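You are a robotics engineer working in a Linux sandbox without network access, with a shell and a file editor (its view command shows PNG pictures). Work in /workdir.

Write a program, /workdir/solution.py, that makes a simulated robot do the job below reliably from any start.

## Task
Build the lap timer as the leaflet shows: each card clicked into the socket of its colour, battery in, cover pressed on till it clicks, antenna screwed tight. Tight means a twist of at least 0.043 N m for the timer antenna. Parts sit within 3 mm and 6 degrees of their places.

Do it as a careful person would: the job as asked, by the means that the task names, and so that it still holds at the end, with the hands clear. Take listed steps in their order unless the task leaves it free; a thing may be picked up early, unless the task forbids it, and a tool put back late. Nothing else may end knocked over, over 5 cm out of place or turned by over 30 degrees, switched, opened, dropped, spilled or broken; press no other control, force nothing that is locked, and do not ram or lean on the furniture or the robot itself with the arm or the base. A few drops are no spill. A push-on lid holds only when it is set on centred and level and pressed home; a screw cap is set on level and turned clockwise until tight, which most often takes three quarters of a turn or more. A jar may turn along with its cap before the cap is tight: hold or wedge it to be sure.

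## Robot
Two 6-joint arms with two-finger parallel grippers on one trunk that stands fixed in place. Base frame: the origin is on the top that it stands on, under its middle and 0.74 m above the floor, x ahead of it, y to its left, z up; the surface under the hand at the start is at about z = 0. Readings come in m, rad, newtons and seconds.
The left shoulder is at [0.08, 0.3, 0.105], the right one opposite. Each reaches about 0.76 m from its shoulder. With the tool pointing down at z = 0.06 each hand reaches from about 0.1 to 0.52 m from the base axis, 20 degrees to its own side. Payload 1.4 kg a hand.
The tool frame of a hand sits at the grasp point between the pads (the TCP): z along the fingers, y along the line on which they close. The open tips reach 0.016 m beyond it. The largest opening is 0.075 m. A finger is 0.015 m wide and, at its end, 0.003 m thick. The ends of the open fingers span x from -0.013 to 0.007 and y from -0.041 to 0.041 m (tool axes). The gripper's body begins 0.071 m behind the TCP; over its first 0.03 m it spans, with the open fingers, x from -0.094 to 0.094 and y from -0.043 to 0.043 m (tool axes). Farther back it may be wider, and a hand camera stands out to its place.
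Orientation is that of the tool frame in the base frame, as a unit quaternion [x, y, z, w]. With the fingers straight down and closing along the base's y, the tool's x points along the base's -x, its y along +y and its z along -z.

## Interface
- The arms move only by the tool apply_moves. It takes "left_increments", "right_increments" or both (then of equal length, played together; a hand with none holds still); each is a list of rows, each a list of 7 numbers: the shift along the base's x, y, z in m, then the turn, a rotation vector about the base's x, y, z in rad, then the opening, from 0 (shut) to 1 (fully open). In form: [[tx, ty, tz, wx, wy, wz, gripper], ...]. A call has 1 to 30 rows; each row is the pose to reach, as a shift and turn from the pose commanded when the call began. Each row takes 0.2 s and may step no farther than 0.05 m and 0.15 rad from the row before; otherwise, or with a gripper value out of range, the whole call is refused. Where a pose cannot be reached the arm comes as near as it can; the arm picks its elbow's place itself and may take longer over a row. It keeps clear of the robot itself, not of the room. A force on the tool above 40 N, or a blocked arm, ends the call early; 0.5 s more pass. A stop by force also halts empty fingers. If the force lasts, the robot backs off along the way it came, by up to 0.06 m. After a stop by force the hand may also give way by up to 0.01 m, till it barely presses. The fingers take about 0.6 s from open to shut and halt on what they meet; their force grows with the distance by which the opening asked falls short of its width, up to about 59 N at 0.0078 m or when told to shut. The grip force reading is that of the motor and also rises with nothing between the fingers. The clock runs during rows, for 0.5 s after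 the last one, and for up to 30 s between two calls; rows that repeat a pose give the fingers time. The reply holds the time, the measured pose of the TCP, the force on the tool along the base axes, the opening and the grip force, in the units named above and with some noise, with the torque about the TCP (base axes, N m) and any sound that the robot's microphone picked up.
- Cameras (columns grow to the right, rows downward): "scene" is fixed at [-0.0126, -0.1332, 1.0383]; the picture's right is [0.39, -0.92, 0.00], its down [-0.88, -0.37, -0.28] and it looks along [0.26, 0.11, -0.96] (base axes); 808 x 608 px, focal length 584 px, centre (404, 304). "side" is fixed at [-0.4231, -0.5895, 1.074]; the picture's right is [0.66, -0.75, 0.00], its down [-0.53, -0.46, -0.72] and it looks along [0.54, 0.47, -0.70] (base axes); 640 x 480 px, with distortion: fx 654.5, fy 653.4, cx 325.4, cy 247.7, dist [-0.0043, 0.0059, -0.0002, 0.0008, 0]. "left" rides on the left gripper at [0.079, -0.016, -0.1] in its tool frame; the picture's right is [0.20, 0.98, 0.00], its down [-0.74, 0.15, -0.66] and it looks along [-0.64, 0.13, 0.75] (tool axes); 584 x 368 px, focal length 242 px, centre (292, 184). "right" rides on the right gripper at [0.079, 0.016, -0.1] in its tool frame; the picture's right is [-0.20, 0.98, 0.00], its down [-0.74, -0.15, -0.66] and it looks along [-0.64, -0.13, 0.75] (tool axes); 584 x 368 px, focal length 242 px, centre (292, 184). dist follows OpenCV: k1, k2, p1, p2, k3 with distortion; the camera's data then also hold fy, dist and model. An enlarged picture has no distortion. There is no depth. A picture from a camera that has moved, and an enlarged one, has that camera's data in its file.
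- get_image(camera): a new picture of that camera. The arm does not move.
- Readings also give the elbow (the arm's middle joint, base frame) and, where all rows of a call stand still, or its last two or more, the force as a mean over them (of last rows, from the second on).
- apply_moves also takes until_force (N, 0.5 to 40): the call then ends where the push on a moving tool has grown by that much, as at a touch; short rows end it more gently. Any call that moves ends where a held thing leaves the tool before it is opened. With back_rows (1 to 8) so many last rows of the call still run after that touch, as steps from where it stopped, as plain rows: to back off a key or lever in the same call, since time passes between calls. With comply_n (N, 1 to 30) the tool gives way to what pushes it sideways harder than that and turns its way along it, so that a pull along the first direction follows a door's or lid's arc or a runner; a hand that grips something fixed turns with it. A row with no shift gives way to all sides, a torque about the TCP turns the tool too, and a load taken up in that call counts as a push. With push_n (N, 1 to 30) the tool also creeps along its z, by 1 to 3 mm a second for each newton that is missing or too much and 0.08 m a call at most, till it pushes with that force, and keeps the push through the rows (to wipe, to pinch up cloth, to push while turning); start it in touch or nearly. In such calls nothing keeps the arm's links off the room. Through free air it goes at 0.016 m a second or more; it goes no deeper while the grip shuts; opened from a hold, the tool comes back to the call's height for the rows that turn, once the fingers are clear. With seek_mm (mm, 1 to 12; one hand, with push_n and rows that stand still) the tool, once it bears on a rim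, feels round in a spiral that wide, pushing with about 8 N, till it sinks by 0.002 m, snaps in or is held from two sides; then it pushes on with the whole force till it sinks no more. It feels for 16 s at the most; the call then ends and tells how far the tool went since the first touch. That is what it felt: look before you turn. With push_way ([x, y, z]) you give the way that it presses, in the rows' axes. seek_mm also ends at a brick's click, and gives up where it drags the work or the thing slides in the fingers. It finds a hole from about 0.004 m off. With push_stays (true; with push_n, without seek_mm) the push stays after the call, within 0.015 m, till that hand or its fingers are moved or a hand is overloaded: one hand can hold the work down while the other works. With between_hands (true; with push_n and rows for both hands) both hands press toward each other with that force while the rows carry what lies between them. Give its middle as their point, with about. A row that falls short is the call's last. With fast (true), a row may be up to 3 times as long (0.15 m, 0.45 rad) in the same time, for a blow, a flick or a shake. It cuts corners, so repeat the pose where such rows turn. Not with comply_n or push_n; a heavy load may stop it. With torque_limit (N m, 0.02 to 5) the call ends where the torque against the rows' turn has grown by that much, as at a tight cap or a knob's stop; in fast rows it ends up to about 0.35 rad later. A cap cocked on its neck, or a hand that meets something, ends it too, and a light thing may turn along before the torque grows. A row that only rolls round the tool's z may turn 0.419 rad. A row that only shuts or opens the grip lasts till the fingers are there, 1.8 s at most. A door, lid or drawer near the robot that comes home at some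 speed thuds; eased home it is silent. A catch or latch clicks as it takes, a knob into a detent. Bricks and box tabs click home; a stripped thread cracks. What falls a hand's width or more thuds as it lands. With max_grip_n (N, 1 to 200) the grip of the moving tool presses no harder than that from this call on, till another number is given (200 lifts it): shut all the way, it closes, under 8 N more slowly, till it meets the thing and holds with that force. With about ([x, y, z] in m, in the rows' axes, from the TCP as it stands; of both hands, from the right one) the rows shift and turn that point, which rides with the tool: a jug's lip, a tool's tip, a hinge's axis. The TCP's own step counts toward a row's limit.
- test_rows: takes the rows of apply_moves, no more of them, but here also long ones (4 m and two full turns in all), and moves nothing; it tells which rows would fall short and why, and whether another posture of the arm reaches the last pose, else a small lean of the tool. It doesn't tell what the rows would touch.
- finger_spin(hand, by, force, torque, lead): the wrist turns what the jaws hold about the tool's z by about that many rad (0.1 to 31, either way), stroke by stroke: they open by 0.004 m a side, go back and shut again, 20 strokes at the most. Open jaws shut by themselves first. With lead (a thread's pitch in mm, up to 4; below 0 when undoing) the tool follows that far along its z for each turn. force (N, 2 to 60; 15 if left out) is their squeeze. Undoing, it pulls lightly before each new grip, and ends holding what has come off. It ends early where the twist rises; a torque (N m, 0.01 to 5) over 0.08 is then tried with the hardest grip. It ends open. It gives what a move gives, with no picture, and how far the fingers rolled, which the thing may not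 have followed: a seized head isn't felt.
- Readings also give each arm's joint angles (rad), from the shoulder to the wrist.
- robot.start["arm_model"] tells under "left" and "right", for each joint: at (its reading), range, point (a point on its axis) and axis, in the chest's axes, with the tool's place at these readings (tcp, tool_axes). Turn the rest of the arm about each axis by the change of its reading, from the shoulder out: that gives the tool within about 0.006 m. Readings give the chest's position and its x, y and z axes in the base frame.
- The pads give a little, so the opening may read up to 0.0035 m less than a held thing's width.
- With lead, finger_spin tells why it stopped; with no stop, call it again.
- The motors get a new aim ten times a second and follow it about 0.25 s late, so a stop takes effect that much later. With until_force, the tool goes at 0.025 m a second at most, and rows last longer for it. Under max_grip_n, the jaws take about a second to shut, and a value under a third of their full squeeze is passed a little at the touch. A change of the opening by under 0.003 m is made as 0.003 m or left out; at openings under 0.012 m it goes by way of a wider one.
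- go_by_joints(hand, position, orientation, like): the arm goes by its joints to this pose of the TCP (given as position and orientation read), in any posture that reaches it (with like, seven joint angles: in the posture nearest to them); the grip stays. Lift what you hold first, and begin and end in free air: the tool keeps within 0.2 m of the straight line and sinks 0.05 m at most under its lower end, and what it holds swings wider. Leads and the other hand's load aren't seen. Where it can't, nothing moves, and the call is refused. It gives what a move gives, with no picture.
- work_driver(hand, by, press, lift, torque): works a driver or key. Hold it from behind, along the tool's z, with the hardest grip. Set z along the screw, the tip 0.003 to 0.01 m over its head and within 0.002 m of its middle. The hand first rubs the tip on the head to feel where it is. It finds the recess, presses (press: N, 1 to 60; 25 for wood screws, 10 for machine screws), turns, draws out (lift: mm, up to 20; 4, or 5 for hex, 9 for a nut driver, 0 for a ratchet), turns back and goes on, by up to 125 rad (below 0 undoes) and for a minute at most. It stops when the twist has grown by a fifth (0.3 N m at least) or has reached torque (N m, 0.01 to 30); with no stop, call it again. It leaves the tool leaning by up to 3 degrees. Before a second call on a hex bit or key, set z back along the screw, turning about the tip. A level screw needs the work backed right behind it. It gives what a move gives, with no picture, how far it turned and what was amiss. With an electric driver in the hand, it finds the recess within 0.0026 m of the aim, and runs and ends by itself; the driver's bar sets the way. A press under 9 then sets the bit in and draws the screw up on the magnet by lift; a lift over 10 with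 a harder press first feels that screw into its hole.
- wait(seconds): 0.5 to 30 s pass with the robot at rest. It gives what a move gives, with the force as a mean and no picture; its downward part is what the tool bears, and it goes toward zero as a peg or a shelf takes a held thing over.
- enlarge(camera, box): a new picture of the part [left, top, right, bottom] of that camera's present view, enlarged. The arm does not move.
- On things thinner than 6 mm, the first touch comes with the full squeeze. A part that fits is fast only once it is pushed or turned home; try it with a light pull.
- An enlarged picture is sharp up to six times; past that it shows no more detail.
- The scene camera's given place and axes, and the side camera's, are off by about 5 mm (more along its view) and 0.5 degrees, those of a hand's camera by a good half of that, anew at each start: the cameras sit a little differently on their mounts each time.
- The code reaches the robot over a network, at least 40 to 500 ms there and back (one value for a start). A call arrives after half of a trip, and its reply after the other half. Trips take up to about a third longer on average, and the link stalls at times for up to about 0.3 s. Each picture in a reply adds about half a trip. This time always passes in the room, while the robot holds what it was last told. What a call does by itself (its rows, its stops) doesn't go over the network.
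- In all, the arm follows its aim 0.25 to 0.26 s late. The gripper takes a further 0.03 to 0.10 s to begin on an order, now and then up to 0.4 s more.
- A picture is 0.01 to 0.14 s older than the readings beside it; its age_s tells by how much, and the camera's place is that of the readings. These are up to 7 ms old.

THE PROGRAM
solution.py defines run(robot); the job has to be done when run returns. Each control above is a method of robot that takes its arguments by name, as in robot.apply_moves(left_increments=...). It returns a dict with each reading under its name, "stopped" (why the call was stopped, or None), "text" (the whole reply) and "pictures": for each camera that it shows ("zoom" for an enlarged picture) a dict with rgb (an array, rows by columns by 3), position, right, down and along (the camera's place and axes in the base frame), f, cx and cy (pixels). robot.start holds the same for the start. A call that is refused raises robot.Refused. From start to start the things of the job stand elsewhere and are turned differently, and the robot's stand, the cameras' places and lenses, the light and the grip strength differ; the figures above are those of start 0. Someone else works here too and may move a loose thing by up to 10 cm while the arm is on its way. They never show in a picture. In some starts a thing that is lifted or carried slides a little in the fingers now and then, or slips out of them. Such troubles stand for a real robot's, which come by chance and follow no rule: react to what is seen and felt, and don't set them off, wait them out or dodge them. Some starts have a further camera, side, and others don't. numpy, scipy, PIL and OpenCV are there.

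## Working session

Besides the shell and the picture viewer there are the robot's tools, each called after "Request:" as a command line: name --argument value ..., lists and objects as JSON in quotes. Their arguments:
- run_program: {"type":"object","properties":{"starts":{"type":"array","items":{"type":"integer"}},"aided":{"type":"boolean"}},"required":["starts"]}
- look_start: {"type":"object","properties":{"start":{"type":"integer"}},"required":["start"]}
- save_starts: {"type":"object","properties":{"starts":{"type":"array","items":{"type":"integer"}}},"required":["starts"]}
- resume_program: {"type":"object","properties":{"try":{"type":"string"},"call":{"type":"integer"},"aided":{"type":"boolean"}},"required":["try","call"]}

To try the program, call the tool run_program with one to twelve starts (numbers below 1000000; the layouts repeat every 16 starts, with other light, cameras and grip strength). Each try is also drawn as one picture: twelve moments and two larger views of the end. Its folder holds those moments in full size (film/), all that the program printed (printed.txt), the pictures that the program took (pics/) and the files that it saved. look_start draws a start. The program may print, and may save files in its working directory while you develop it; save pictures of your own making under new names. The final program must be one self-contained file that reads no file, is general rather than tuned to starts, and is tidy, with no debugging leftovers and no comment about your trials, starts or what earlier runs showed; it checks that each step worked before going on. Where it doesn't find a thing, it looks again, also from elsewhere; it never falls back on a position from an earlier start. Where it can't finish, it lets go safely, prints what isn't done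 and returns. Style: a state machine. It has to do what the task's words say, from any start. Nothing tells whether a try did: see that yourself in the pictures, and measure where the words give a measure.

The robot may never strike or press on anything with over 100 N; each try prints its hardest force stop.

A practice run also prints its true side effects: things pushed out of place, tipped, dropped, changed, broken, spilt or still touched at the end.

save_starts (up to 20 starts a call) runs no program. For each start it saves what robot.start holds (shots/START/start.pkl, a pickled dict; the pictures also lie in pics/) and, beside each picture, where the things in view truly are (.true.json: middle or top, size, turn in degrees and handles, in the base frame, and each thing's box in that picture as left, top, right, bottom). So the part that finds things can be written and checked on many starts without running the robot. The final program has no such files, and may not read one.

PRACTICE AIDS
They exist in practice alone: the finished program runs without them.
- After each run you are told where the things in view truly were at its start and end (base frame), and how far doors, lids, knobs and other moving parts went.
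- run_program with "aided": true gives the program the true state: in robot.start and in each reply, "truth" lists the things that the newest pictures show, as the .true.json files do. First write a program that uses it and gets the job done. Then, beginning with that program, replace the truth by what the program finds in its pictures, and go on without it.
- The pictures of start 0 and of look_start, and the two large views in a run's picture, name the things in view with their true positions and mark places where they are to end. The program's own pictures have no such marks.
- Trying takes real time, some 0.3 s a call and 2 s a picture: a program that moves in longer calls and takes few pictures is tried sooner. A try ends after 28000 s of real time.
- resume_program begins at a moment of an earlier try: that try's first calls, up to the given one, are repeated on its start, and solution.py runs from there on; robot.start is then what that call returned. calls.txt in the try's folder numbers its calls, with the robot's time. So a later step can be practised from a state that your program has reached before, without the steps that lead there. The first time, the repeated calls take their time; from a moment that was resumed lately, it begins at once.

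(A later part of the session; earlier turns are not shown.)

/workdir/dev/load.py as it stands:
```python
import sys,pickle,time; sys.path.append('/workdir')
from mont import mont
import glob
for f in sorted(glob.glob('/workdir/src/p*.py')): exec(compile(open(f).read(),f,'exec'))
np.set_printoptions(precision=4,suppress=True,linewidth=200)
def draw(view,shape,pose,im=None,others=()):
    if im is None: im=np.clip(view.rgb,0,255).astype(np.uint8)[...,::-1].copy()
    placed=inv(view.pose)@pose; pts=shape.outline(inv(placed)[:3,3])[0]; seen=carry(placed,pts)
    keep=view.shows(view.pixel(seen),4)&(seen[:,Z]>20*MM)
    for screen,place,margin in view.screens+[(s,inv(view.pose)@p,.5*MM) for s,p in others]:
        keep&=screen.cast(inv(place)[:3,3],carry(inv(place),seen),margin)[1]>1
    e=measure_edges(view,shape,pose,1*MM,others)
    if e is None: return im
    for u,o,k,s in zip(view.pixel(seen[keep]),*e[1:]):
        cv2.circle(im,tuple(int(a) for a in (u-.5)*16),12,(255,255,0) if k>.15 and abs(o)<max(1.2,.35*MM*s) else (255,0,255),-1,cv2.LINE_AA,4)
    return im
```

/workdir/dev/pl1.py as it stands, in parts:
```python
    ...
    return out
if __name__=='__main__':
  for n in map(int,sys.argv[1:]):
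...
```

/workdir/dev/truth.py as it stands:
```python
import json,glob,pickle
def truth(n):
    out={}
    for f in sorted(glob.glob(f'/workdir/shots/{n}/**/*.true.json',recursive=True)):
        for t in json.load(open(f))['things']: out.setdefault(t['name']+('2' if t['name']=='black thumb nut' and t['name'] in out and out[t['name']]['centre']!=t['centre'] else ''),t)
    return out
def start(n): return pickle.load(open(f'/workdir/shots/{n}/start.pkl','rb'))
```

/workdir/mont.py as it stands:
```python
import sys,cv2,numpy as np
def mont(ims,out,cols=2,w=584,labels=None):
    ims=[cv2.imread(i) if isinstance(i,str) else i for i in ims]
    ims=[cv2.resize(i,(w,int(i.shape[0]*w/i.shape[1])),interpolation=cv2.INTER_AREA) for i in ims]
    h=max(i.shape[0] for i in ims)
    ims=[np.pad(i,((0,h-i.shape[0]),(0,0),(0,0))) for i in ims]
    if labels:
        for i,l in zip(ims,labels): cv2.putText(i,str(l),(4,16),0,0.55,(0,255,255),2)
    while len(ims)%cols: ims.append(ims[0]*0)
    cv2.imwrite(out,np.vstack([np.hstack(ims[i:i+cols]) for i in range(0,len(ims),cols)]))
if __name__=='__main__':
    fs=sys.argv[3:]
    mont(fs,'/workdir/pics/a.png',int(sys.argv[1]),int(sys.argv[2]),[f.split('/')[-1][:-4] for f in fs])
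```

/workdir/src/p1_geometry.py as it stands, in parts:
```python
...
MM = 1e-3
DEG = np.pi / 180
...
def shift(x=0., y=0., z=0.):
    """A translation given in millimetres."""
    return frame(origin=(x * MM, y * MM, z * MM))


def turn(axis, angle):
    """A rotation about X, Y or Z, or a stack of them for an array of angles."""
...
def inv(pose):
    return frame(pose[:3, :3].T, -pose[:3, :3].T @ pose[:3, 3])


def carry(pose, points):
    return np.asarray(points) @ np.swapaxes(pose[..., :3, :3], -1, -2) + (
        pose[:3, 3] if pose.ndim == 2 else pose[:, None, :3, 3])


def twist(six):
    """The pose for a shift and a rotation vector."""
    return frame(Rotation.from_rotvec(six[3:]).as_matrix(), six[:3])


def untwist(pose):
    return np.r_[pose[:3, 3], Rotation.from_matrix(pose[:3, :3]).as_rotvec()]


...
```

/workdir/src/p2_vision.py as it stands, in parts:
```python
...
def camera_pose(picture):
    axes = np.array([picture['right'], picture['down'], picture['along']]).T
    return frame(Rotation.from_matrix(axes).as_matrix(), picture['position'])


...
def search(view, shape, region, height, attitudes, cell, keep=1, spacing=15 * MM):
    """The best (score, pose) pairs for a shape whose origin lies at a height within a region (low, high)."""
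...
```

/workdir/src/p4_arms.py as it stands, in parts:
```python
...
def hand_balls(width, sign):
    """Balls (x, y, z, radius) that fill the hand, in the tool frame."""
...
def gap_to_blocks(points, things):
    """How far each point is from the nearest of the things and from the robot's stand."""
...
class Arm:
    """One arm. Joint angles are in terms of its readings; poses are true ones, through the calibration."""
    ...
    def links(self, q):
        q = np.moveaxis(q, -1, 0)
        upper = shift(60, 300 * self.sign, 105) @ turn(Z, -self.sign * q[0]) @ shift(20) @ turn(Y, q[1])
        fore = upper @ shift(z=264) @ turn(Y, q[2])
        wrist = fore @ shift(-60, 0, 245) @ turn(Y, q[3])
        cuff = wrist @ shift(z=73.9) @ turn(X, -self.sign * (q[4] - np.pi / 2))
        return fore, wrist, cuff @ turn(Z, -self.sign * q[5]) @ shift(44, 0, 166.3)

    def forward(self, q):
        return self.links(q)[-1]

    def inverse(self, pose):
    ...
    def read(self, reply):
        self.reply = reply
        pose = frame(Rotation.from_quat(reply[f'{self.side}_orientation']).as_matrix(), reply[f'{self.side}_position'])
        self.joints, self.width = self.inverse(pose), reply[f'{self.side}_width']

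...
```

```bash
cd /workdir; cat > dev/sc1.py <<'E'
exec(open('/workdir/dev/load.py').read())
from truth import *
import re
D=pickle.load(open('/workdir/runs/014_start4/self.pkl','rb'))
class Rb: start=start(4)
R=Arm(Rb,'right',[])
Q=[];bad=[];first=[]
print(Counter(re.findall(r'\(row \d+: ([^;]*)',t)[0] if 'short' in t else t for _,t in D))
for qs,t in D:
    m=re.search(r'short: row ([\d, ]+)',t); b=[int(k)-1 for k in m.group(1).split(',')] if m else []
    n=b[0]+1 if b else 30
    for i in range(n): Q.append(qs[i]); bad.append(i in b)
Q=np.array(Q);bad=np.array(bad)
tool=R.forward(Q); hand=hand_balls(.075,-1); C=carry(tool,hand[:,:3])
def seg(C,a,b):
    a=a[:,None];b=b[:,None]; t=np.clip(((C-a)*(b-a)).sum(-1)/((b-a)**2).sum(-1),0,1); return np.linalg.norm(C-a-t[...,None]*(b-a),axis=-1)-hand[:,3]
up=shift(60,-300,105)@turn(Z,Q[:,0])@shift(20)@turn(Y,Q[:,1])
du=seg(C,up[:,:3,3],carry(up,[(0,0,.264)])[:,0]); 
n=len(Q); db=seg(C,np.tile((.06,-.3,0),(n,1)),np.tile((.06,-.3,.105),(n,1))); dm=seg(C,np.tile((0,0,0.),(n,1)),np.tile((0,0,.9),(n,1)))
g=gap_to_blocks(C,[])-hand[:,3]
for i in np.nonzero(bad)[0]: print(Q[i].round(2),(tool[i,:3,3]*1000).round(),'upper %.0f(%d) base %.0f(%d) mast %.0f(%d) blocks %.0f'%(du[i].min()*1e3,du[i].argmin(),db[i].min()*1e3,db[i].argmin(),dm[i].min()*1e3,dm[i].argmin(),g[i].min()*1e3)) if g[i].min()>0.003 else 0
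print(np.sort(du[~bad].min(1))[:20],np.sort(db[~bad].min(1))[:20],np.sort(dm[~bad].min(1))[:20])
E
python3 dev/sc1.py
```

```text
Counter({'every row is in reach': 163, "the arm would meet the robot's body": 93, 'the arm would meet the other arm': 3, 'joint 6 at its end (1 is at the shoulder)': 1})
[ 0.71 -0.6   2.41  1.17  1.6   0.17] [ 149. -221.   78.] upper 26(11) base 52(11) mast 199(8) blocks 6
[-1.   -0.52  2.32  1.33  1.57  1.87] [ 179. -408.   95.] upper 73(74) base 91(74) mast 373(0) blocks 28
[-0.5  -0.56  2.43  1.27  1.57 -1.  ] [ 138. -385.   74.] upper 43(73) base 62(73) mast 337(2) blocks 5
[ 1.64  0.62  1.28  1.32  1.84 -1.12] [117.  95.  78.] upper 221(11) base 343(8) mast 60(5) blocks 27
[ 0.32 -0.42  2.33  1.23  1.57 -0.18] [ 177. -269.   80.] upper 18(11) base 63(11) mast 257(8) blocks 24
[-0.75 -0.49  2.31  1.32  1.57 -0.01] [ 136. -372.   96.] upper 19(11) base 76(11) mast 286(11) blocks 39
[-0.18 -0.59  2.27  1.44  1.55 -0.68] [ 148. -341.  116.] upper 43(25) base 63(33) mast 303(5) blocks 19
[-1.52 -0.45  2.39  1.2   1.57  1.11] [ 107. -435.   70.] upper 67(77) base 86(77) mast 386(6) blocks 34
[-0.41 -0.59  2.43  1.3   1.57  1.21] [ 177. -306.   77.] upper 45(77) base 62(77) mast 269(11) blocks 16
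[ 0.16 -0.67  2.4   1.37  1.12 -1.42] [ 165. -250.   89.] upper 44(73) base 61(73) mast 230(2) blocks 8
[-0.41 -0.48  2.44  1.26  1.4   0.87] [ 177. -284.   73.] upper 44(77) base 63(77) mast 248(11) blocks 18
[ 0.1  -0.51  2.28  1.37  1.57 -0.1 ] [ 161. -294.  106.] upper 19(11) base 84(11) mast 275(8) blocks 44
[-0.28 -0.57  2.39  1.31  1.57  0.96] [ 172. -294.   84.] upper 43(69) base 62(77) mast 233(11) blocks 16
[-0.42 -0.58  2.43  1.28  1.57 -1.14] [ 145. -382.   74.] upper 44(73) base 62(73) mast 321(2) blocks 4
[-0.01 -0.55  2.59  1.1   1.57 -1.55] [ 187. -345.   33.] upper 42(5) base 62(5) mast 283(2) blocks 20
[ 1.2  -0.22  2.31  1.32  1.74 -0.4 ] [ 139. -220.   77.] upper 44(11) base 77(17) mast 129(2) blocks 26
[-0.37 -0.4   2.34  1.19  1.57 -0.04] [ 176. -347.   75.] upper 19(11) base 60(11) mast 294(11) blocks 18
[-0.63 -0.58  2.47  1.25  1.57  1.26] [ 177. -333.   65.] upper 45(76) base 64(77) mast 312(11) blocks 9
[ 1.   -0.42  2.35  1.2   1.57 -0.27] [ 135. -204.   74.] upper 21(11) base 60(11) mast 143(2) blocks 18
[ 0.56 -0.57  2.47  1.24  1.57 -1.22] [ 179. -274.   65.] upper 45(73) base 63(73) mast 219(2) blocks 10
[ 0.92 -0.54  2.43  1.24  1.57 -0.58] [ 140. -233.   71.] upper 47(11) base 68(73) mast 163(2) blocks 18
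[ 0.5  -0.63  2.39  1.37  1.57  0.29] [ 121. -252.   90.] upper 41(11) base 62(53) mast 219(8) blocks 21
[-0.13 -0.6   2.33  1.4   1.57  0.54] [ 149. -288.  103.] upper 40(45) base 59(45) mast 213(11) blocks 12
[ 0.8  -0.57  2.42  1.29  1.57  1.16] [ 109. -191.   76.] upper 46(77) base 64(77) mast 125(11) blocks 9
[-0.11 -0.5   2.4   1.23  1.57 -0.48] [ 164. -332.   73.] upper 37(11) base 68(11) mast 305(8) blocks 18
[-0.86 -0.21  2.34  1.16  1.61 -0.17] [ 132. -405.   53.] upper 22(11) base 62(11) mast 332(11) blocks 10
[ 1.79 -0.18  2.27  1.22  1.72 -0.4 ] [  72. -158.   69.] upper 54(11) base 95(11) mast 56(0) blocks 21
[-0.8  -0.41  2.32  1.22  1.57 -0.08] [ 144. -391.   80.] upper 20(11) base 64(11) mast 307(11) blocks 24
[ 0.96 -0.33  2.33  1.13  1.57 -0.13] [ 145. -188.   66.] upper 24(11) base 59(11) mast 150(2) blocks 10
[ 1.37 -0.32  2.51  0.95  1.57  0.66] [  61. -160.   22.] upper 81(6) base 99(77) mast 94(5) blocks 4
[-1.1  -0.79  2.34  1.19  1.38 -0.3 ] [ 136. -408.  117.] upper 20(11) base 50(11) mast 293(11) blocks 14
[ 1.75 -0.3   2.47  0.97  1.57 -1.09] [  70. -137.   29.] upper 84(8) base 104(8) mast 50(0) blocks 19
[ 0.11 -0.32  2.34  1.4   1.33  0.46] [ 136. -233.   93.] upper 43(61) base 61(21) mast 207(11) blocks 10
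[ 0.3  -0.54  2.58  1.1   1.57  0.54] [ 142. -251.   33.] upper 46(77) base 61(77) mast 199(11) blocks 15
[ 0.57 -0.58  2.4   1.33  1.57 -0.48] [ 146. -269.   85.] upper 35(11) base 62(57) mast 210(2) blocks 5
[-0.14 -0.56  2.4   1.29  1.57  0.9 ] [ 170. -281.   81.] upper 44(69) base 63(77) mast 215(11) blocks 18
[ 0.65 -0.52  2.43  1.23  1.57  0.9 ] [ 129. -203.   70.] upper 48(77) base 67(77) mast 149(11) blocks 10
[ 0.52 -0.52  2.49  1.17  1.57  0.71] [ 137. -222.   55.] upper 45(77) base 64(77) mast 174(11) blocks 18
[-0.29 -0.71  2.33  1.4   1.46 -0.64] [ 143. -333.  109.] upper 43(41) base 61(49) mast 296(8) blocks 13
[-0.14 -0.42  2.48  1.15  1.66 -0.81] [ 163. -361.   51.] upper 50(73) base 69(73) mast 315(2) blocks 27
[ 0.02 -0.71  2.39  1.43  1.74 -1.58] [ 169. -369.  109.] upper 46(70) base 61(70) mast 284(2) blocks 9
[ 1.   -0.55  2.53  1.07  1.4  -0.97] [ 137. -195.   43.] upper 56(8) base 75(8) mast 155(2) blocks 7
[ 1.   -0.6   2.54  0.84  1.21 -0.63] [ 125. -136.   55.] upper 38(11) base 54(11) mast 122(2) blocks 7
[-1.02 -0.57  2.41  1.3   1.57  1.84] [ 170. -398.   80.] upper 54(74) base 73(74) mast 362(3) blocks 17
[-0.52 -0.48  2.55  1.07  1.57 -1.05] [ 145. -393.   34.] upper 48(8) base 67(8) mast 345(2) blocks 14
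[ 0.71 -0.6   2.31  1.43  1.57 -0.38] [ 133. -259.  108.] upper 29(11) base 63(33) mast 191(2) blocks 13
[ 0.17 -0.4   2.63  1.12  2.05 -0.99] [ 160. -393.   50.] upper 37(8) base 53(8) mast 292(2) blocks 9
[-0.17 -0.6   2.52  1.23  1.33  1.34] [ 183. -239.   71.] upper 47(3) base 64(3) mast 235(11) blocks 15
[-0.65 -0.75  2.47  1.28  1.08  1.64] [ 229. -282.  124.] upper 50(0) base 64(0) mast 304(6) blocks 6
[ 1.46 -0.4   2.53  1.01  1.57 -1.72] [ 122. -143.   29.] upper 69(2) base 89(2) mast 88(0) blocks 19
[ 0.84 -0.45  2.35  1.22  1.57  0.05] [ 135. -212.   78.] upper 22(11) base 63(11) mast 178(5) blocks 21
[-0.07 -0.35  2.38  1.35  1.49  0.34] [ 142. -277.   76.] upper 45(61) base 57(21) mast 232(11) blocks 16
[ 1.07 -0.57  2.43  1.28  1.57 -1.13] [ 148. -221.   75.] upper 44(73) base 63(73) mast 170(1) blocks 3
[ 0.89 -0.51  2.63  1.02  1.57 -1.88] [ 184. -214.   18.] upper 39(2) base 59(2) mast 173(0) blocks 9
[-0.81 -0.59  2.43  1.28  1.31 -1.15] [ 141. -379.   71.] upper 42(73) base 61(73) mast 344(8) blocks 4
[ 0.16 -0.45  2.34  1.39  1.49  0.37] [ 138. -258.   92.] upper 43(53) base 60(21) mast 217(11) blocks 20
[0.0211 0.0216 0.0217 0.0225 0.0225 0.0231 0.0233 0.0239 0.0243 0.0244 0.0245 0.0251 0.0254 0.0256 0.0256 0.0263 0.0265 0.0267 0.027  0.0271] [0.0517 0.0526 0.0533 0.0538 0.0539 0.054  0.0546 0.0553 0.0553 0.0557 0.0557 0.0558 0.056  0.0569 0.0571 0.0572 0.0573 0.0573 0.0575 0.0575] [-0.0197 -0.0154 -0.0153 -0.0132 -0.0126 -0.0119 -0.0079 -0.0071 -0.0059 -0.0048 -0.0042 -0.0019 -0.0019 -0.0011 -0.0005  0.0009  0.0017  0.002   0.0028  0.0032]
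```

```bash
cd /workdir; sed -i '/^for i in np.nonzero(bad)/,$d' dev/sc1.py; cat >> dev/sc1.py <<'E'
S=up[:,:3,3]
def dist(p): return np.linalg.norm(carry(tool,[np.array(p)*MM])[:,0]-S,axis=1)
print('ok min upper/base excluding camera')
nc=np.ones(len(hand),bool); nc[11:14]=False
U=du[:,nc].min(1)*1e3; B=db[:,nc].min(1)*1e3; G=g[:,nc].min(1)*1e3
for i in np.nonzero(bad)[0]:
    if U[i]>52 and G[i]>0: print(Q[i].round(2),(tool[i,:3,3]*1000).round(),'U %.0f B %.0f G %.0f'%(U[i],B[i],G[i]), (C[i][g[i].argmin()]*1e3).round(), re.sub(r'.*\(row','',[t for q,t in D if (np.abs(q-Q[i]).sum(1)<1e-9).any()][0])[:90])
for lo in range(30,100,5):
    k=(U>=lo)&(U<lo+5)&(G>10); print(lo,k.sum(),bad[k].sum())
for lo in range(-10,50,5):
    k=(G>=lo)&(G<lo+5)&(U>60); print('G',lo,k.sum(),bad[k].sum())
E
python3 dev/sc1.py
```

```text
Counter({'every row is in reach': 163, "the arm would meet the robot's body": 93, 'the arm would meet the other arm': 3, 'joint 6 at its end (1 is at the shoulder)': 1})
ok min upper/base excluding camera
[ 0.71 -0.6   2.41  1.17  1.6   0.17] [ 149. -221.   78.] U 87 B 104 G 47 [  48. -262.  168.]  20: the arm would meet the robot's body; short by 0.004 m and 0.0 rad; no clear posture r
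[-1.   -0.52  2.32  1.33  1.57  1.87] [ 179. -408.   95.] U 73 B 91 G 28 [ 113. -376.  145.]  27: joint 6 at its end (1 is at the shoulder); short by 0.002 m and 1.868 rad; another po
[ 1.64  0.62  1.28  1.32  1.84 -1.12] [117.  95.  78.] U 225 B 343 G 27 [ 37.  73. 146.]  22: the arm would meet the other arm; short by 0.014 m and 0.07 rad; no clear posture rea
[ 0.32 -0.42  2.33  1.23  1.57 -0.18] [ 177. -269.   80.] U 91 B 110 G 53 [  88. -299.  186.]  20: the arm would meet the robot's body; short by 0.007 m and 0.0 rad; no clear posture r
[-0.75 -0.49  2.31  1.32  1.57 -0.01] [ 136. -372.   96.] U 86 B 104 G 54 [  79. -298.  201.]  24: the arm would meet the robot's body; short by 0.005 m and 0.017 rad; no clear posture
[ 0.39 -0.24  2.39  1.    1.57  0.02] [ 200. -242.   38.] U 126 B 146 G 79 [ 108. -260.  144.]  30: the arm would meet the robot's body; short by 0.004 m and 0.0 rad; no clear posture r
[-1.52 -0.45  2.39  1.2   1.57  1.11] [ 107. -435.   70.] U 67 B 86 G 34 [  93. -398.   55.]  21: the arm would meet the robot's body; short by 0.003 m and 0.035 rad; no clear posture
[ 1.72  0.03  2.2   1.18  2.06 -1.  ] [ 143. -104.   76.] U 129 B 154 G 0 [ 22. -63. 198.]  28: the arm would meet the robot's body; short by 0.004 m and 0.052 rad; no clear posture
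[ 0.1  -0.51  2.28  1.37  1.57 -0.1 ] [ 161. -294.  106.] U 77 B 96 G 44 [ 150. -251.  140.]  17: the arm would meet the robot's body; short by 0.004 m and 0.0 rad; no clear posture r
[1.52 0.61 1.24 1.48 1.45 0.54] [37. 45. 86.] U 211 B 314 G 14 [-14.  -1. 210.]  28: the arm would meet the robot's body; short by 0.006 m and 0.017 rad; no clear posture
[ 1.2  -0.22  2.31  1.32  1.74 -0.4 ] [ 139. -220.   77.] U 63 B 77 G 26 [ 101. -233.   63.]  18: the arm would meet the robot's body; short by 0.003 m and 0.017 rad; no clear posture
[-0.37 -0.4   2.34  1.19  1.57 -0.04] [ 176. -347.   75.] U 102 B 121 G 69 [  93. -302.  180.]  18: the arm would meet the robot's body; short by 0.009 m and 0.035 rad; no clear posture
[ 1.   -0.42  2.35  1.2   1.57 -0.27] [ 135. -204.   74.] U 86 B 105 G 38 [  92. -287.  180.]  20: the arm would meet the robot's body; short by 0.007 m and 0.035 rad; no clear posture
[1.29 0.04 2.16 0.93 1.57 1.31] [ 91. -45.  33.] U 171 B 192 G 31 [ -1. -27. 139.]  19: the arm would meet the robot's body; short by 0.004 m and 0.0 rad; no clear posture r
[1.57 0.74 1.01 1.38 1.57 0.11] [ 55. 108.  72.] U 220 B 395 G 53 [ 29.  18. 178.]  27: the arm would meet the other arm; short by 0.012 m and 0.035 rad; no clear posture re
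[ 0.26 -0.48  2.4   1.    1.49 -0.34] [ 217. -258.   68.] U 112 B 131 G 72 [ 114. -312.  150.]  26: the arm would meet the robot's body; short by 0.005 m and 0.017 rad; no clear posture
[-0.11 -0.5   2.4   1.23  1.57 -0.48] [ 164. -332.   73.] U 60 B 80 G 37 [  72. -350.  179.]  20: the arm would meet the robot's body; short by 0.008 m and 0.0 rad; no clear posture r
[-0.86 -0.21  2.34  1.16  1.61 -0.17] [ 132. -405.   53.] U 101 B 113 G 35 [  85. -344.  172.]  16: the arm would meet the robot's body; short by 0.009 m and 0.035 rad; no clear posture
[ 1.39 -0.49  2.37  1.    1.56 -0.05] [  90. -135.   76.] U 129 B 148 G 39 [  60. -249.  155.]  26: the arm would meet the robot's body; short by 0.006 m and 0.035 rad; no clear posture
[ 1.79 -0.18  2.27  1.22  1.72 -0.4 ] [  72. -158.   69.] U 94 B 111 G 21 [ 48. -61. 140.]  11: the arm would meet the robot's body; short by 0.004 m and 0.035 rad; no clear posture
[-0.8  -0.41  2.32  1.22  1.57 -0.08] [ 144. -391.   80.] U 99 B 118 G 49 [  85. -318.  186.]  25: the arm would meet the robot's body; short by 0.006 m and 0.017 rad; no clear posture
[ 0.96 -0.33  2.33  1.13  1.57 -0.13] [ 145. -188.   66.] U 112 B 131 G 39 [  88. -263.  172.]  19: the arm would meet the robot's body; short by 0.007 m and 0.035 rad; no clear posture
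[ 1.37 -0.32  2.51  0.95  1.57  0.66] [  61. -160.   22.] U 81 B 99 G 4 [  83. -194.   19.]  27: the arm would meet the robot's body; short by 0.007 m and 0.017 rad; no clear posture
[1.38 0.28 1.7  1.27 1.34 1.14] [41. 10. 94.] U 204 B 258 G 15 [ 13.  13. 213.]  29: the arm would meet the robot's body; short by 0.008 m and 0.0 rad; no clear posture r
[-1.1  -0.79  2.34  1.19  1.38 -0.3 ] [ 136. -408.  117.] U 100 B 115 G 51 [  51. -311.  176.]  15: the arm would meet the robot's body; short by 0.01 m and 0.052 rad; no clear posture 
[ 1.75 -0.3   2.47  0.97  1.57 -1.09] [  70. -137.   29.] U 84 B 104 G 19 [ 32. -74.  79.]  25: the arm would meet the robot's body; short by 0.003 m and 0.035 rad; no clear posture
[-1.11 -0.67  2.48  1.16  1.38 -0.69] [ 115. -402.   68.] U 55 B 73 G 14 [  13. -344.  148.]  20: the arm would meet the robot's body; short by 0.007 m and 0.017 rad; no clear posture
[ 1.   -0.55  2.53  1.07  1.4  -0.97] [ 137. -195.   43.] U 56 B 75 G 7 [ 103. -214.   28.]  26: the arm would meet the robot's body; short by 0.007 m and 0.052 rad; no clear posture
[ 1.   -0.6   2.54  0.84  1.21 -0.63] [ 125. -136.   55.] U 99 B 116 G 62 [ 129. -268.  105.]  21: the arm would meet the robot's body; short by 0.006 m and 0.035 rad; no clear posture
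[-1.02 -0.57  2.41  1.3   1.57  1.84] [ 170. -398.   80.] U 54 B 73 G 17 [ 104. -367.  130.]  27: the arm would meet the robot's body; short by 0.001 m and 1.955 rad; no clear posture
[ 1.46 -0.4   2.53  1.01  1.57 -1.72] [ 122. -143.   29.] U 69 B 89 G 19 [ 111. -183.   26.]  30: the arm would meet the robot's body; short by 0.005 m and 0.052 rad; no clear posture
[ 0.84 -0.45  2.35  1.22  1.57  0.05] [ 135. -212.   78.] U 93 B 111 G 44 [  58. -267.  183.]  16: the arm would meet the robot's body; short by 0.006 m and 0.017 rad; no clear posture
30 0 0
35 3 1
40 15 11
45 36 7
50 44 1
55 60 1
60 74 2
65 73 2
70 93 1
75 96 1
80 90 1
85 110 3
90 112 3
95 125 3
G -10 33 3
G -5 50 3
G 0 53 2
G 5 69 0
G 10 80 1
G 15 91 3
G 20 105 1
G 25 105 3
G 30 138 3
G 35 177 4
G 40 184 2
G 45 196 2
```

```bash
cd /workdir; cat > dev/x1.py <<'E'
exec(open('/workdir/dev/load.py').read())
from truth import *
class Rb: start=start(4)
R=Arm(Rb,'right',[])
for v in (41,42,43):
    d=pickle.load(open(f'runs/013_start4/v{v:03d}.pkl','rb')); tool=d['hands'][1][1]; q=R.inverse(tool); print(v,q,tool[:3,3],tool[:3,2],tool[:3,0]); f,w,t=R.links(q); print(' elbow',f[:3,3],'wrist',w[:3,3],'cam',d['pose'][:3,3])
E
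python3 dev/x1.py; python3 -c "
import sys; sys.path.append('/workdir')
from mont import mont
import cv2
mont([cv2.imread('runs/013_start4/film/07_171s.png'),cv2.imread('runs/013_start4/v042.png')],'pics/a.png',2,640)"
```

```text
41 [0.5484 0.947  1.109  0.9856 0.3808 1.0081] [0.3697 0.0863 0.095 ] [-0.4523  0.8116 -0.3699] [-0.6837 -0.0492  0.7281]
 elbow [ 0.2599 -0.1779  0.2592] wrist [ 0.4688 -0.0503  0.198 ] cam [0.3733 0.0093 0.2032]
42 [-0.2274  0.7607  1.1697  1.4334  1.2177  0.9546] [ 0.4505 -0.2968  0.0596] [-0.1236  0.3835 -0.9152] [-0.316   0.8591  0.4026]
 elbow [ 0.2568 -0.3455  0.2962] wrist [ 0.5008 -0.402   0.2662] cam [ 0.4565 -0.2612  0.1874]
43 [-0.1879  0.6342  1.3294  1.2883  1.3905  1.0269] [ 0.4435 -0.3049  0.0525] [-0.0729  0.1964 -0.9778] [-0.3314  0.9199  0.2095]
 elbow [ 0.2333 -0.333   0.3177] wrist [ 0.4782 -0.3795  0.2793] cam [ 0.443  -0.2449  0.171 ]
```

View /workdir/pics/a.png

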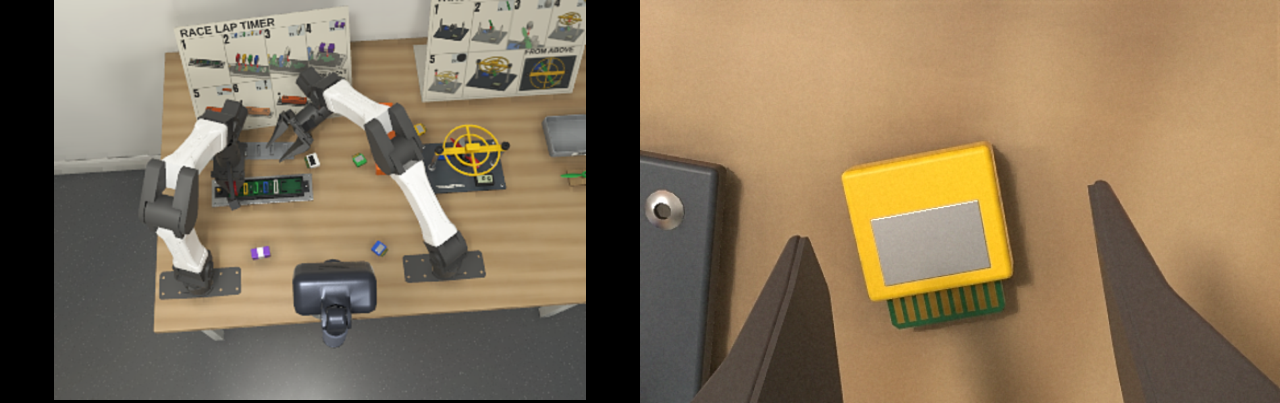

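```bash
cd /workdir; cat >> dev/x1.py <<'E'
a=R.inverse(pickle.load(open(f'runs/013_start4/v041.pkl','rb'))['hands'][1][1]); b=R.inverse(pickle.load(open(f'runs/013_start4/v042.pkl','rb'))['hands'][1][1])
for s in np.linspace(0,1,11):
    f,w,t=R.links(a+s*(b-a)); print(round(s,1),'wrist',(w[:3,3]*1e3).round(),'cuff',(carry(w,[(0,0,.074)])[0]*1e3).round(),'body',(carry(t,[(-.044,0,-.1)])[0]*1e3).round(),'tcp',(t[:3,3]*1e3).round())
T=truth(4); print(T['lap timer leaflet'],T['thrust rig leaflet'])
E
python3 dev/x1.py | tail -12
```

```text
0.0 wrist [469. -50. 198.] cuff [475. -46. 124.] body [445.   7. 100.] tcp [370.  86.  95.]
0.1 wrist [485. -84. 205.] cuff [489. -81. 131.] body [464. -28. 102.] tcp [396.  56.  88.]
0.2 wrist [ 498. -118.  212.] cuff [ 501. -117.  138.] body [480. -64. 104.] tcp [419.  23.  82.]
0.3 wrist [ 509. -153.  219.] cuff [ 509. -153.  145.] body [ 493. -102.  106.] tcp [438. -13.  77.]
0.4 wrist [ 516. -189.  226.] cuff [ 514. -190.  152.] body [ 501. -141.  109.] tcp [453. -51.  71.]
0.5 wrist [ 521. -225.  233.] cuff [ 517. -226.  159.] body [ 506. -181.  112.] tcp [464. -91.  67.]
0.6 wrist [ 523. -262.  240.] cuff [ 516. -262.  166.] body [ 508. -221.  115.] tcp [ 471. -132.   63.]
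0.7 wrist [ 522. -298.  246.] cuff [ 512. -298.  173.] body [ 505. -260.  119.] tcp [ 472. -173.   61.]
0.8 wrist [ 517. -333.  253.] cuff [ 506. -332.  180.] body [ 499. -299.  123.] tcp [ 470. -215.   59.]
0.9 wrist [ 510. -368.  260.] cuff [ 497. -366.  187.] body [ 490. -336.  128.] tcp [ 462. -257.   59.]
1.0 wrist [ 501. -402.  266.] cuff [ 485. -398.  194.] body [ 477. -373.  133.] tcp [ 450. -297.   60.]
{'name': 'lap timer leaflet', 'centre': [0.579, 0.101, 0.133], 'size': [0.42, 0.193, 0.265], 'yaw': -85.0, 'tilt': 0, 'foot_top_z': [0.0, 0.265], 'box': [0, 125, 288, 368]} {'name': 'thrust rig leaflet', 'centre': [0.624, -0.52, 0.133], 'size': [0.42, 0.193, 0.265], 'yaw': -90.0, 'tilt': 0, 'foot_top_z': [0.0, 0.265]}
```

View /workdir/start0/pics/000_side.png

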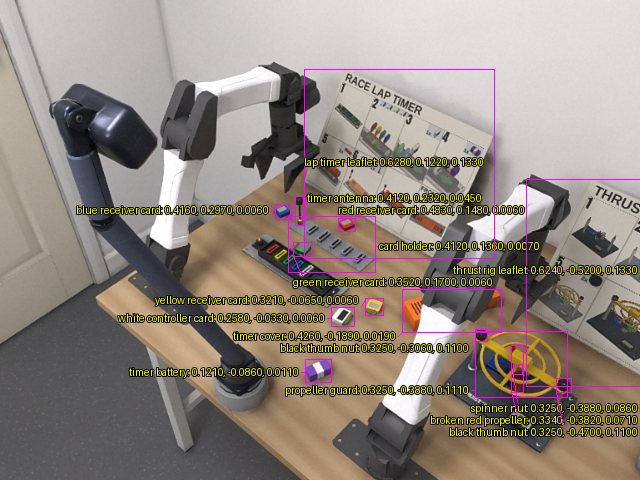

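```bash
cd /workdir; cat > dev/cal1.py <<'E'
exec(open('/workdir/dev/load.py').read())
from truth import *
def sight(run,n):
    class Rb: start=start(n)
    A={s:Arm(Rb,s,[]) for s in ('left','right')}
    F=pickle.load(open(f'runs/{run}/fits.pkl','rb')); out=[]; mounts={}; side=None; seenv={}
    for f in F:
        if f['name']=='fingers':
            side='left' if not mounts else 'right'; mounts[side]=inv(f['result'][0])@A[side].mount
        elif side and f['name']=='timer' and f['freedom'][0]==20 and f['result'][1]>.45:
            v,pose,_=f['views'][0]; pic=pickle.load(open(f'runs/{run}/v{v:03d}.pkl','rb'))['pic']
            q=A[side].inverse(camera_pose(pic)@inv(A[side].mount)); seenv[v]=(side,q,inv(pose)@f['result'][0])
    return A,mounts,list(seenv.values())
def torques(arm,q):
    f,w,t=arm.links(q); up=shift(60,300*arm.sign,105)@turn(Z,-arm.sign*q[0])@shift(20)
    pts=[((up[:3,3]+f[:3,3])/2,1.0),((f[:3,3]+w[:3,3])/2,.9),(carry(w,[(0,0,.06)])[0],.7),(carry(t,[(-.04,0,-.11)])[0],.7)]
    cuff=w@shift(z=73.9)
    J=[(up[:3,3],up[:3,1],0),(f[:3,3],f[:3,1],1),(w[:3,3],w[:3,1],2),(cuff[:3,3],-arm.sign*cuff[:3,0],3)]
    return np.array([0]+[sum(np.cross(p-o,(0,0,-9.81*m))@a for p,m in pts[k:]) for o,a,k in J]+[0])
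def solve(A,mounts,S,true,fix=False,sag=0,scale=0,sigp=.01):
    d=np.r_[sigp,sigp,.0007,.001,.001,.02,np.tile(np.repeat([.03,.0006,.005],(6,3,3)),2),np.array([0,.01,.01,.05,.05,0])*sag+1e-9,scale+1e-9]
    if fix: d[:2]=1e-5
    def res(s,parts=False):
        x=s*d; T=true@twist(x[:6]); r=[]
        for side,q,seen in S:
            e=x[6:18] if side=='left' else x[18:30]; a=A[side]; seen=seen.copy(); seen[:3,3]*=1+x[36]
            r.append(untwist(inv(T)@a.forward(q+e[:6]+x[30:36]*torques(a,q))@twist(e[6:])@mounts[side]@seen))
        if parts: return T,x,np.array(r)/np.repeat([MM,DEG],3)
        return np.concatenate([s]+[k/(np.repeat([.8*MM,.25*DEG],3)*np.linalg.norm(z[2][:3,3])/.22) for k,z in zip(r,S)])
    o=least_squares(res,np.zeros(len(d)),loss='soft_l1',f_scale=2); T,x,r=res(o.x,True)
    print('fix',fix,'sag',sag,'scale',scale,'cost %.0f'%o.cost,'timer err',((T[:3,3]-true[:3,3])*1e3).round(1),'rms',r.std(0).round(2),'sag deg/Nm',(x[31:35]/DEG).round(2),'scale %.4f'%x[36]); print('    ',(x[6:12]/DEG).round(1),(x[18:24]/DEG).round(1))
if __name__=='__main__':
    A,m,S=sight('013_start4',4); true=shift(295,142)@turn(Z,-90*DEG)
    for kw in (dict(),dict(fix=True),dict(sag=1),dict(scale=.02),dict(sag=1,scale=.02),dict(sag=1,scale=.02,fix=True)): solve(A,m,S,true,**kw)
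E
OMP_NUM_THREADS=1 python3 dev/cal1.py
```

```text
fix False sag 0 scale 0 cost 46 timer err [12.5 -4.9  0.1] rms [0.8  1.   0.76 0.32 0.22 0.23] sag deg/Nm [ 0.  0. -0.  0.] scale 0.0000
     [ 0.3  0.1  0.1 -3.5 -0.6 -1.2] [-2.   0.8  0.  -0.7 -1.7 -1.7]
fix True sag 0 scale 0 cost 132 timer err [ 0.  -0.  -0.2] rms [0.93 1.34 2.01 0.41 0.28 0.24] sag deg/Nm [-0.  0. -0.  0.] scale 0.0000
     [ 0.9 -1.4  3.4 -4.9 -0.6 -0.1] [-0.5  0.7  0.3 -0.7 -1.8 -1. ]
fix False sag 1 scale 0 cost 41 timer err [12.6 -4.8  0.2] rms [0.66 0.88 0.68 0.29 0.22 0.23] sag deg/Nm [ 0.04  0.1   0.43 -0.18] scale 0.0000
     [ 0.4 -0.2 -0.3 -3.5 -0.6 -1.2] [-1.9  0.5 -0.7 -0.7 -1.6 -1.7]
fix False sag 0 scale 0.02 cost 46 timer err [12.2 -4.9  0.2] rms [0.81 0.98 0.74 0.32 0.22 0.23] sag deg/Nm [-0. -0. -0.  0.] scale -0.0015
     [ 0.4  0.1  0.2 -3.5 -0.6 -1.2] [-1.9  0.8  0.1 -0.7 -1.7 -1.7]
fix False sag 1 scale 0.02 cost 41 timer err [12.8 -4.8  0.2] rms [0.62 0.9  0.69 0.3  0.21 0.23] sag deg/Nm [ 0.05  0.11  0.47 -0.07] scale 0.0017
     [ 0.3 -0.2 -0.4 -3.4 -0.6 -1.2] [-2.   0.5 -0.7 -0.7 -1.6 -1.7]
fix True sag 1 scale 0.02 cost 117 timer err [ 0.  -0.   0.1] rms [0.92 1.21 1.38 0.4  0.25 0.22] sag deg/Nm [ 0.09 -0.32  0.89  1.43] scale -0.0042
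     [ 0.8 -1.7  4.2 -4.2 -0.7 -0.2] [-0.6  0.   1.5 -0.6 -2.  -0.9]
```

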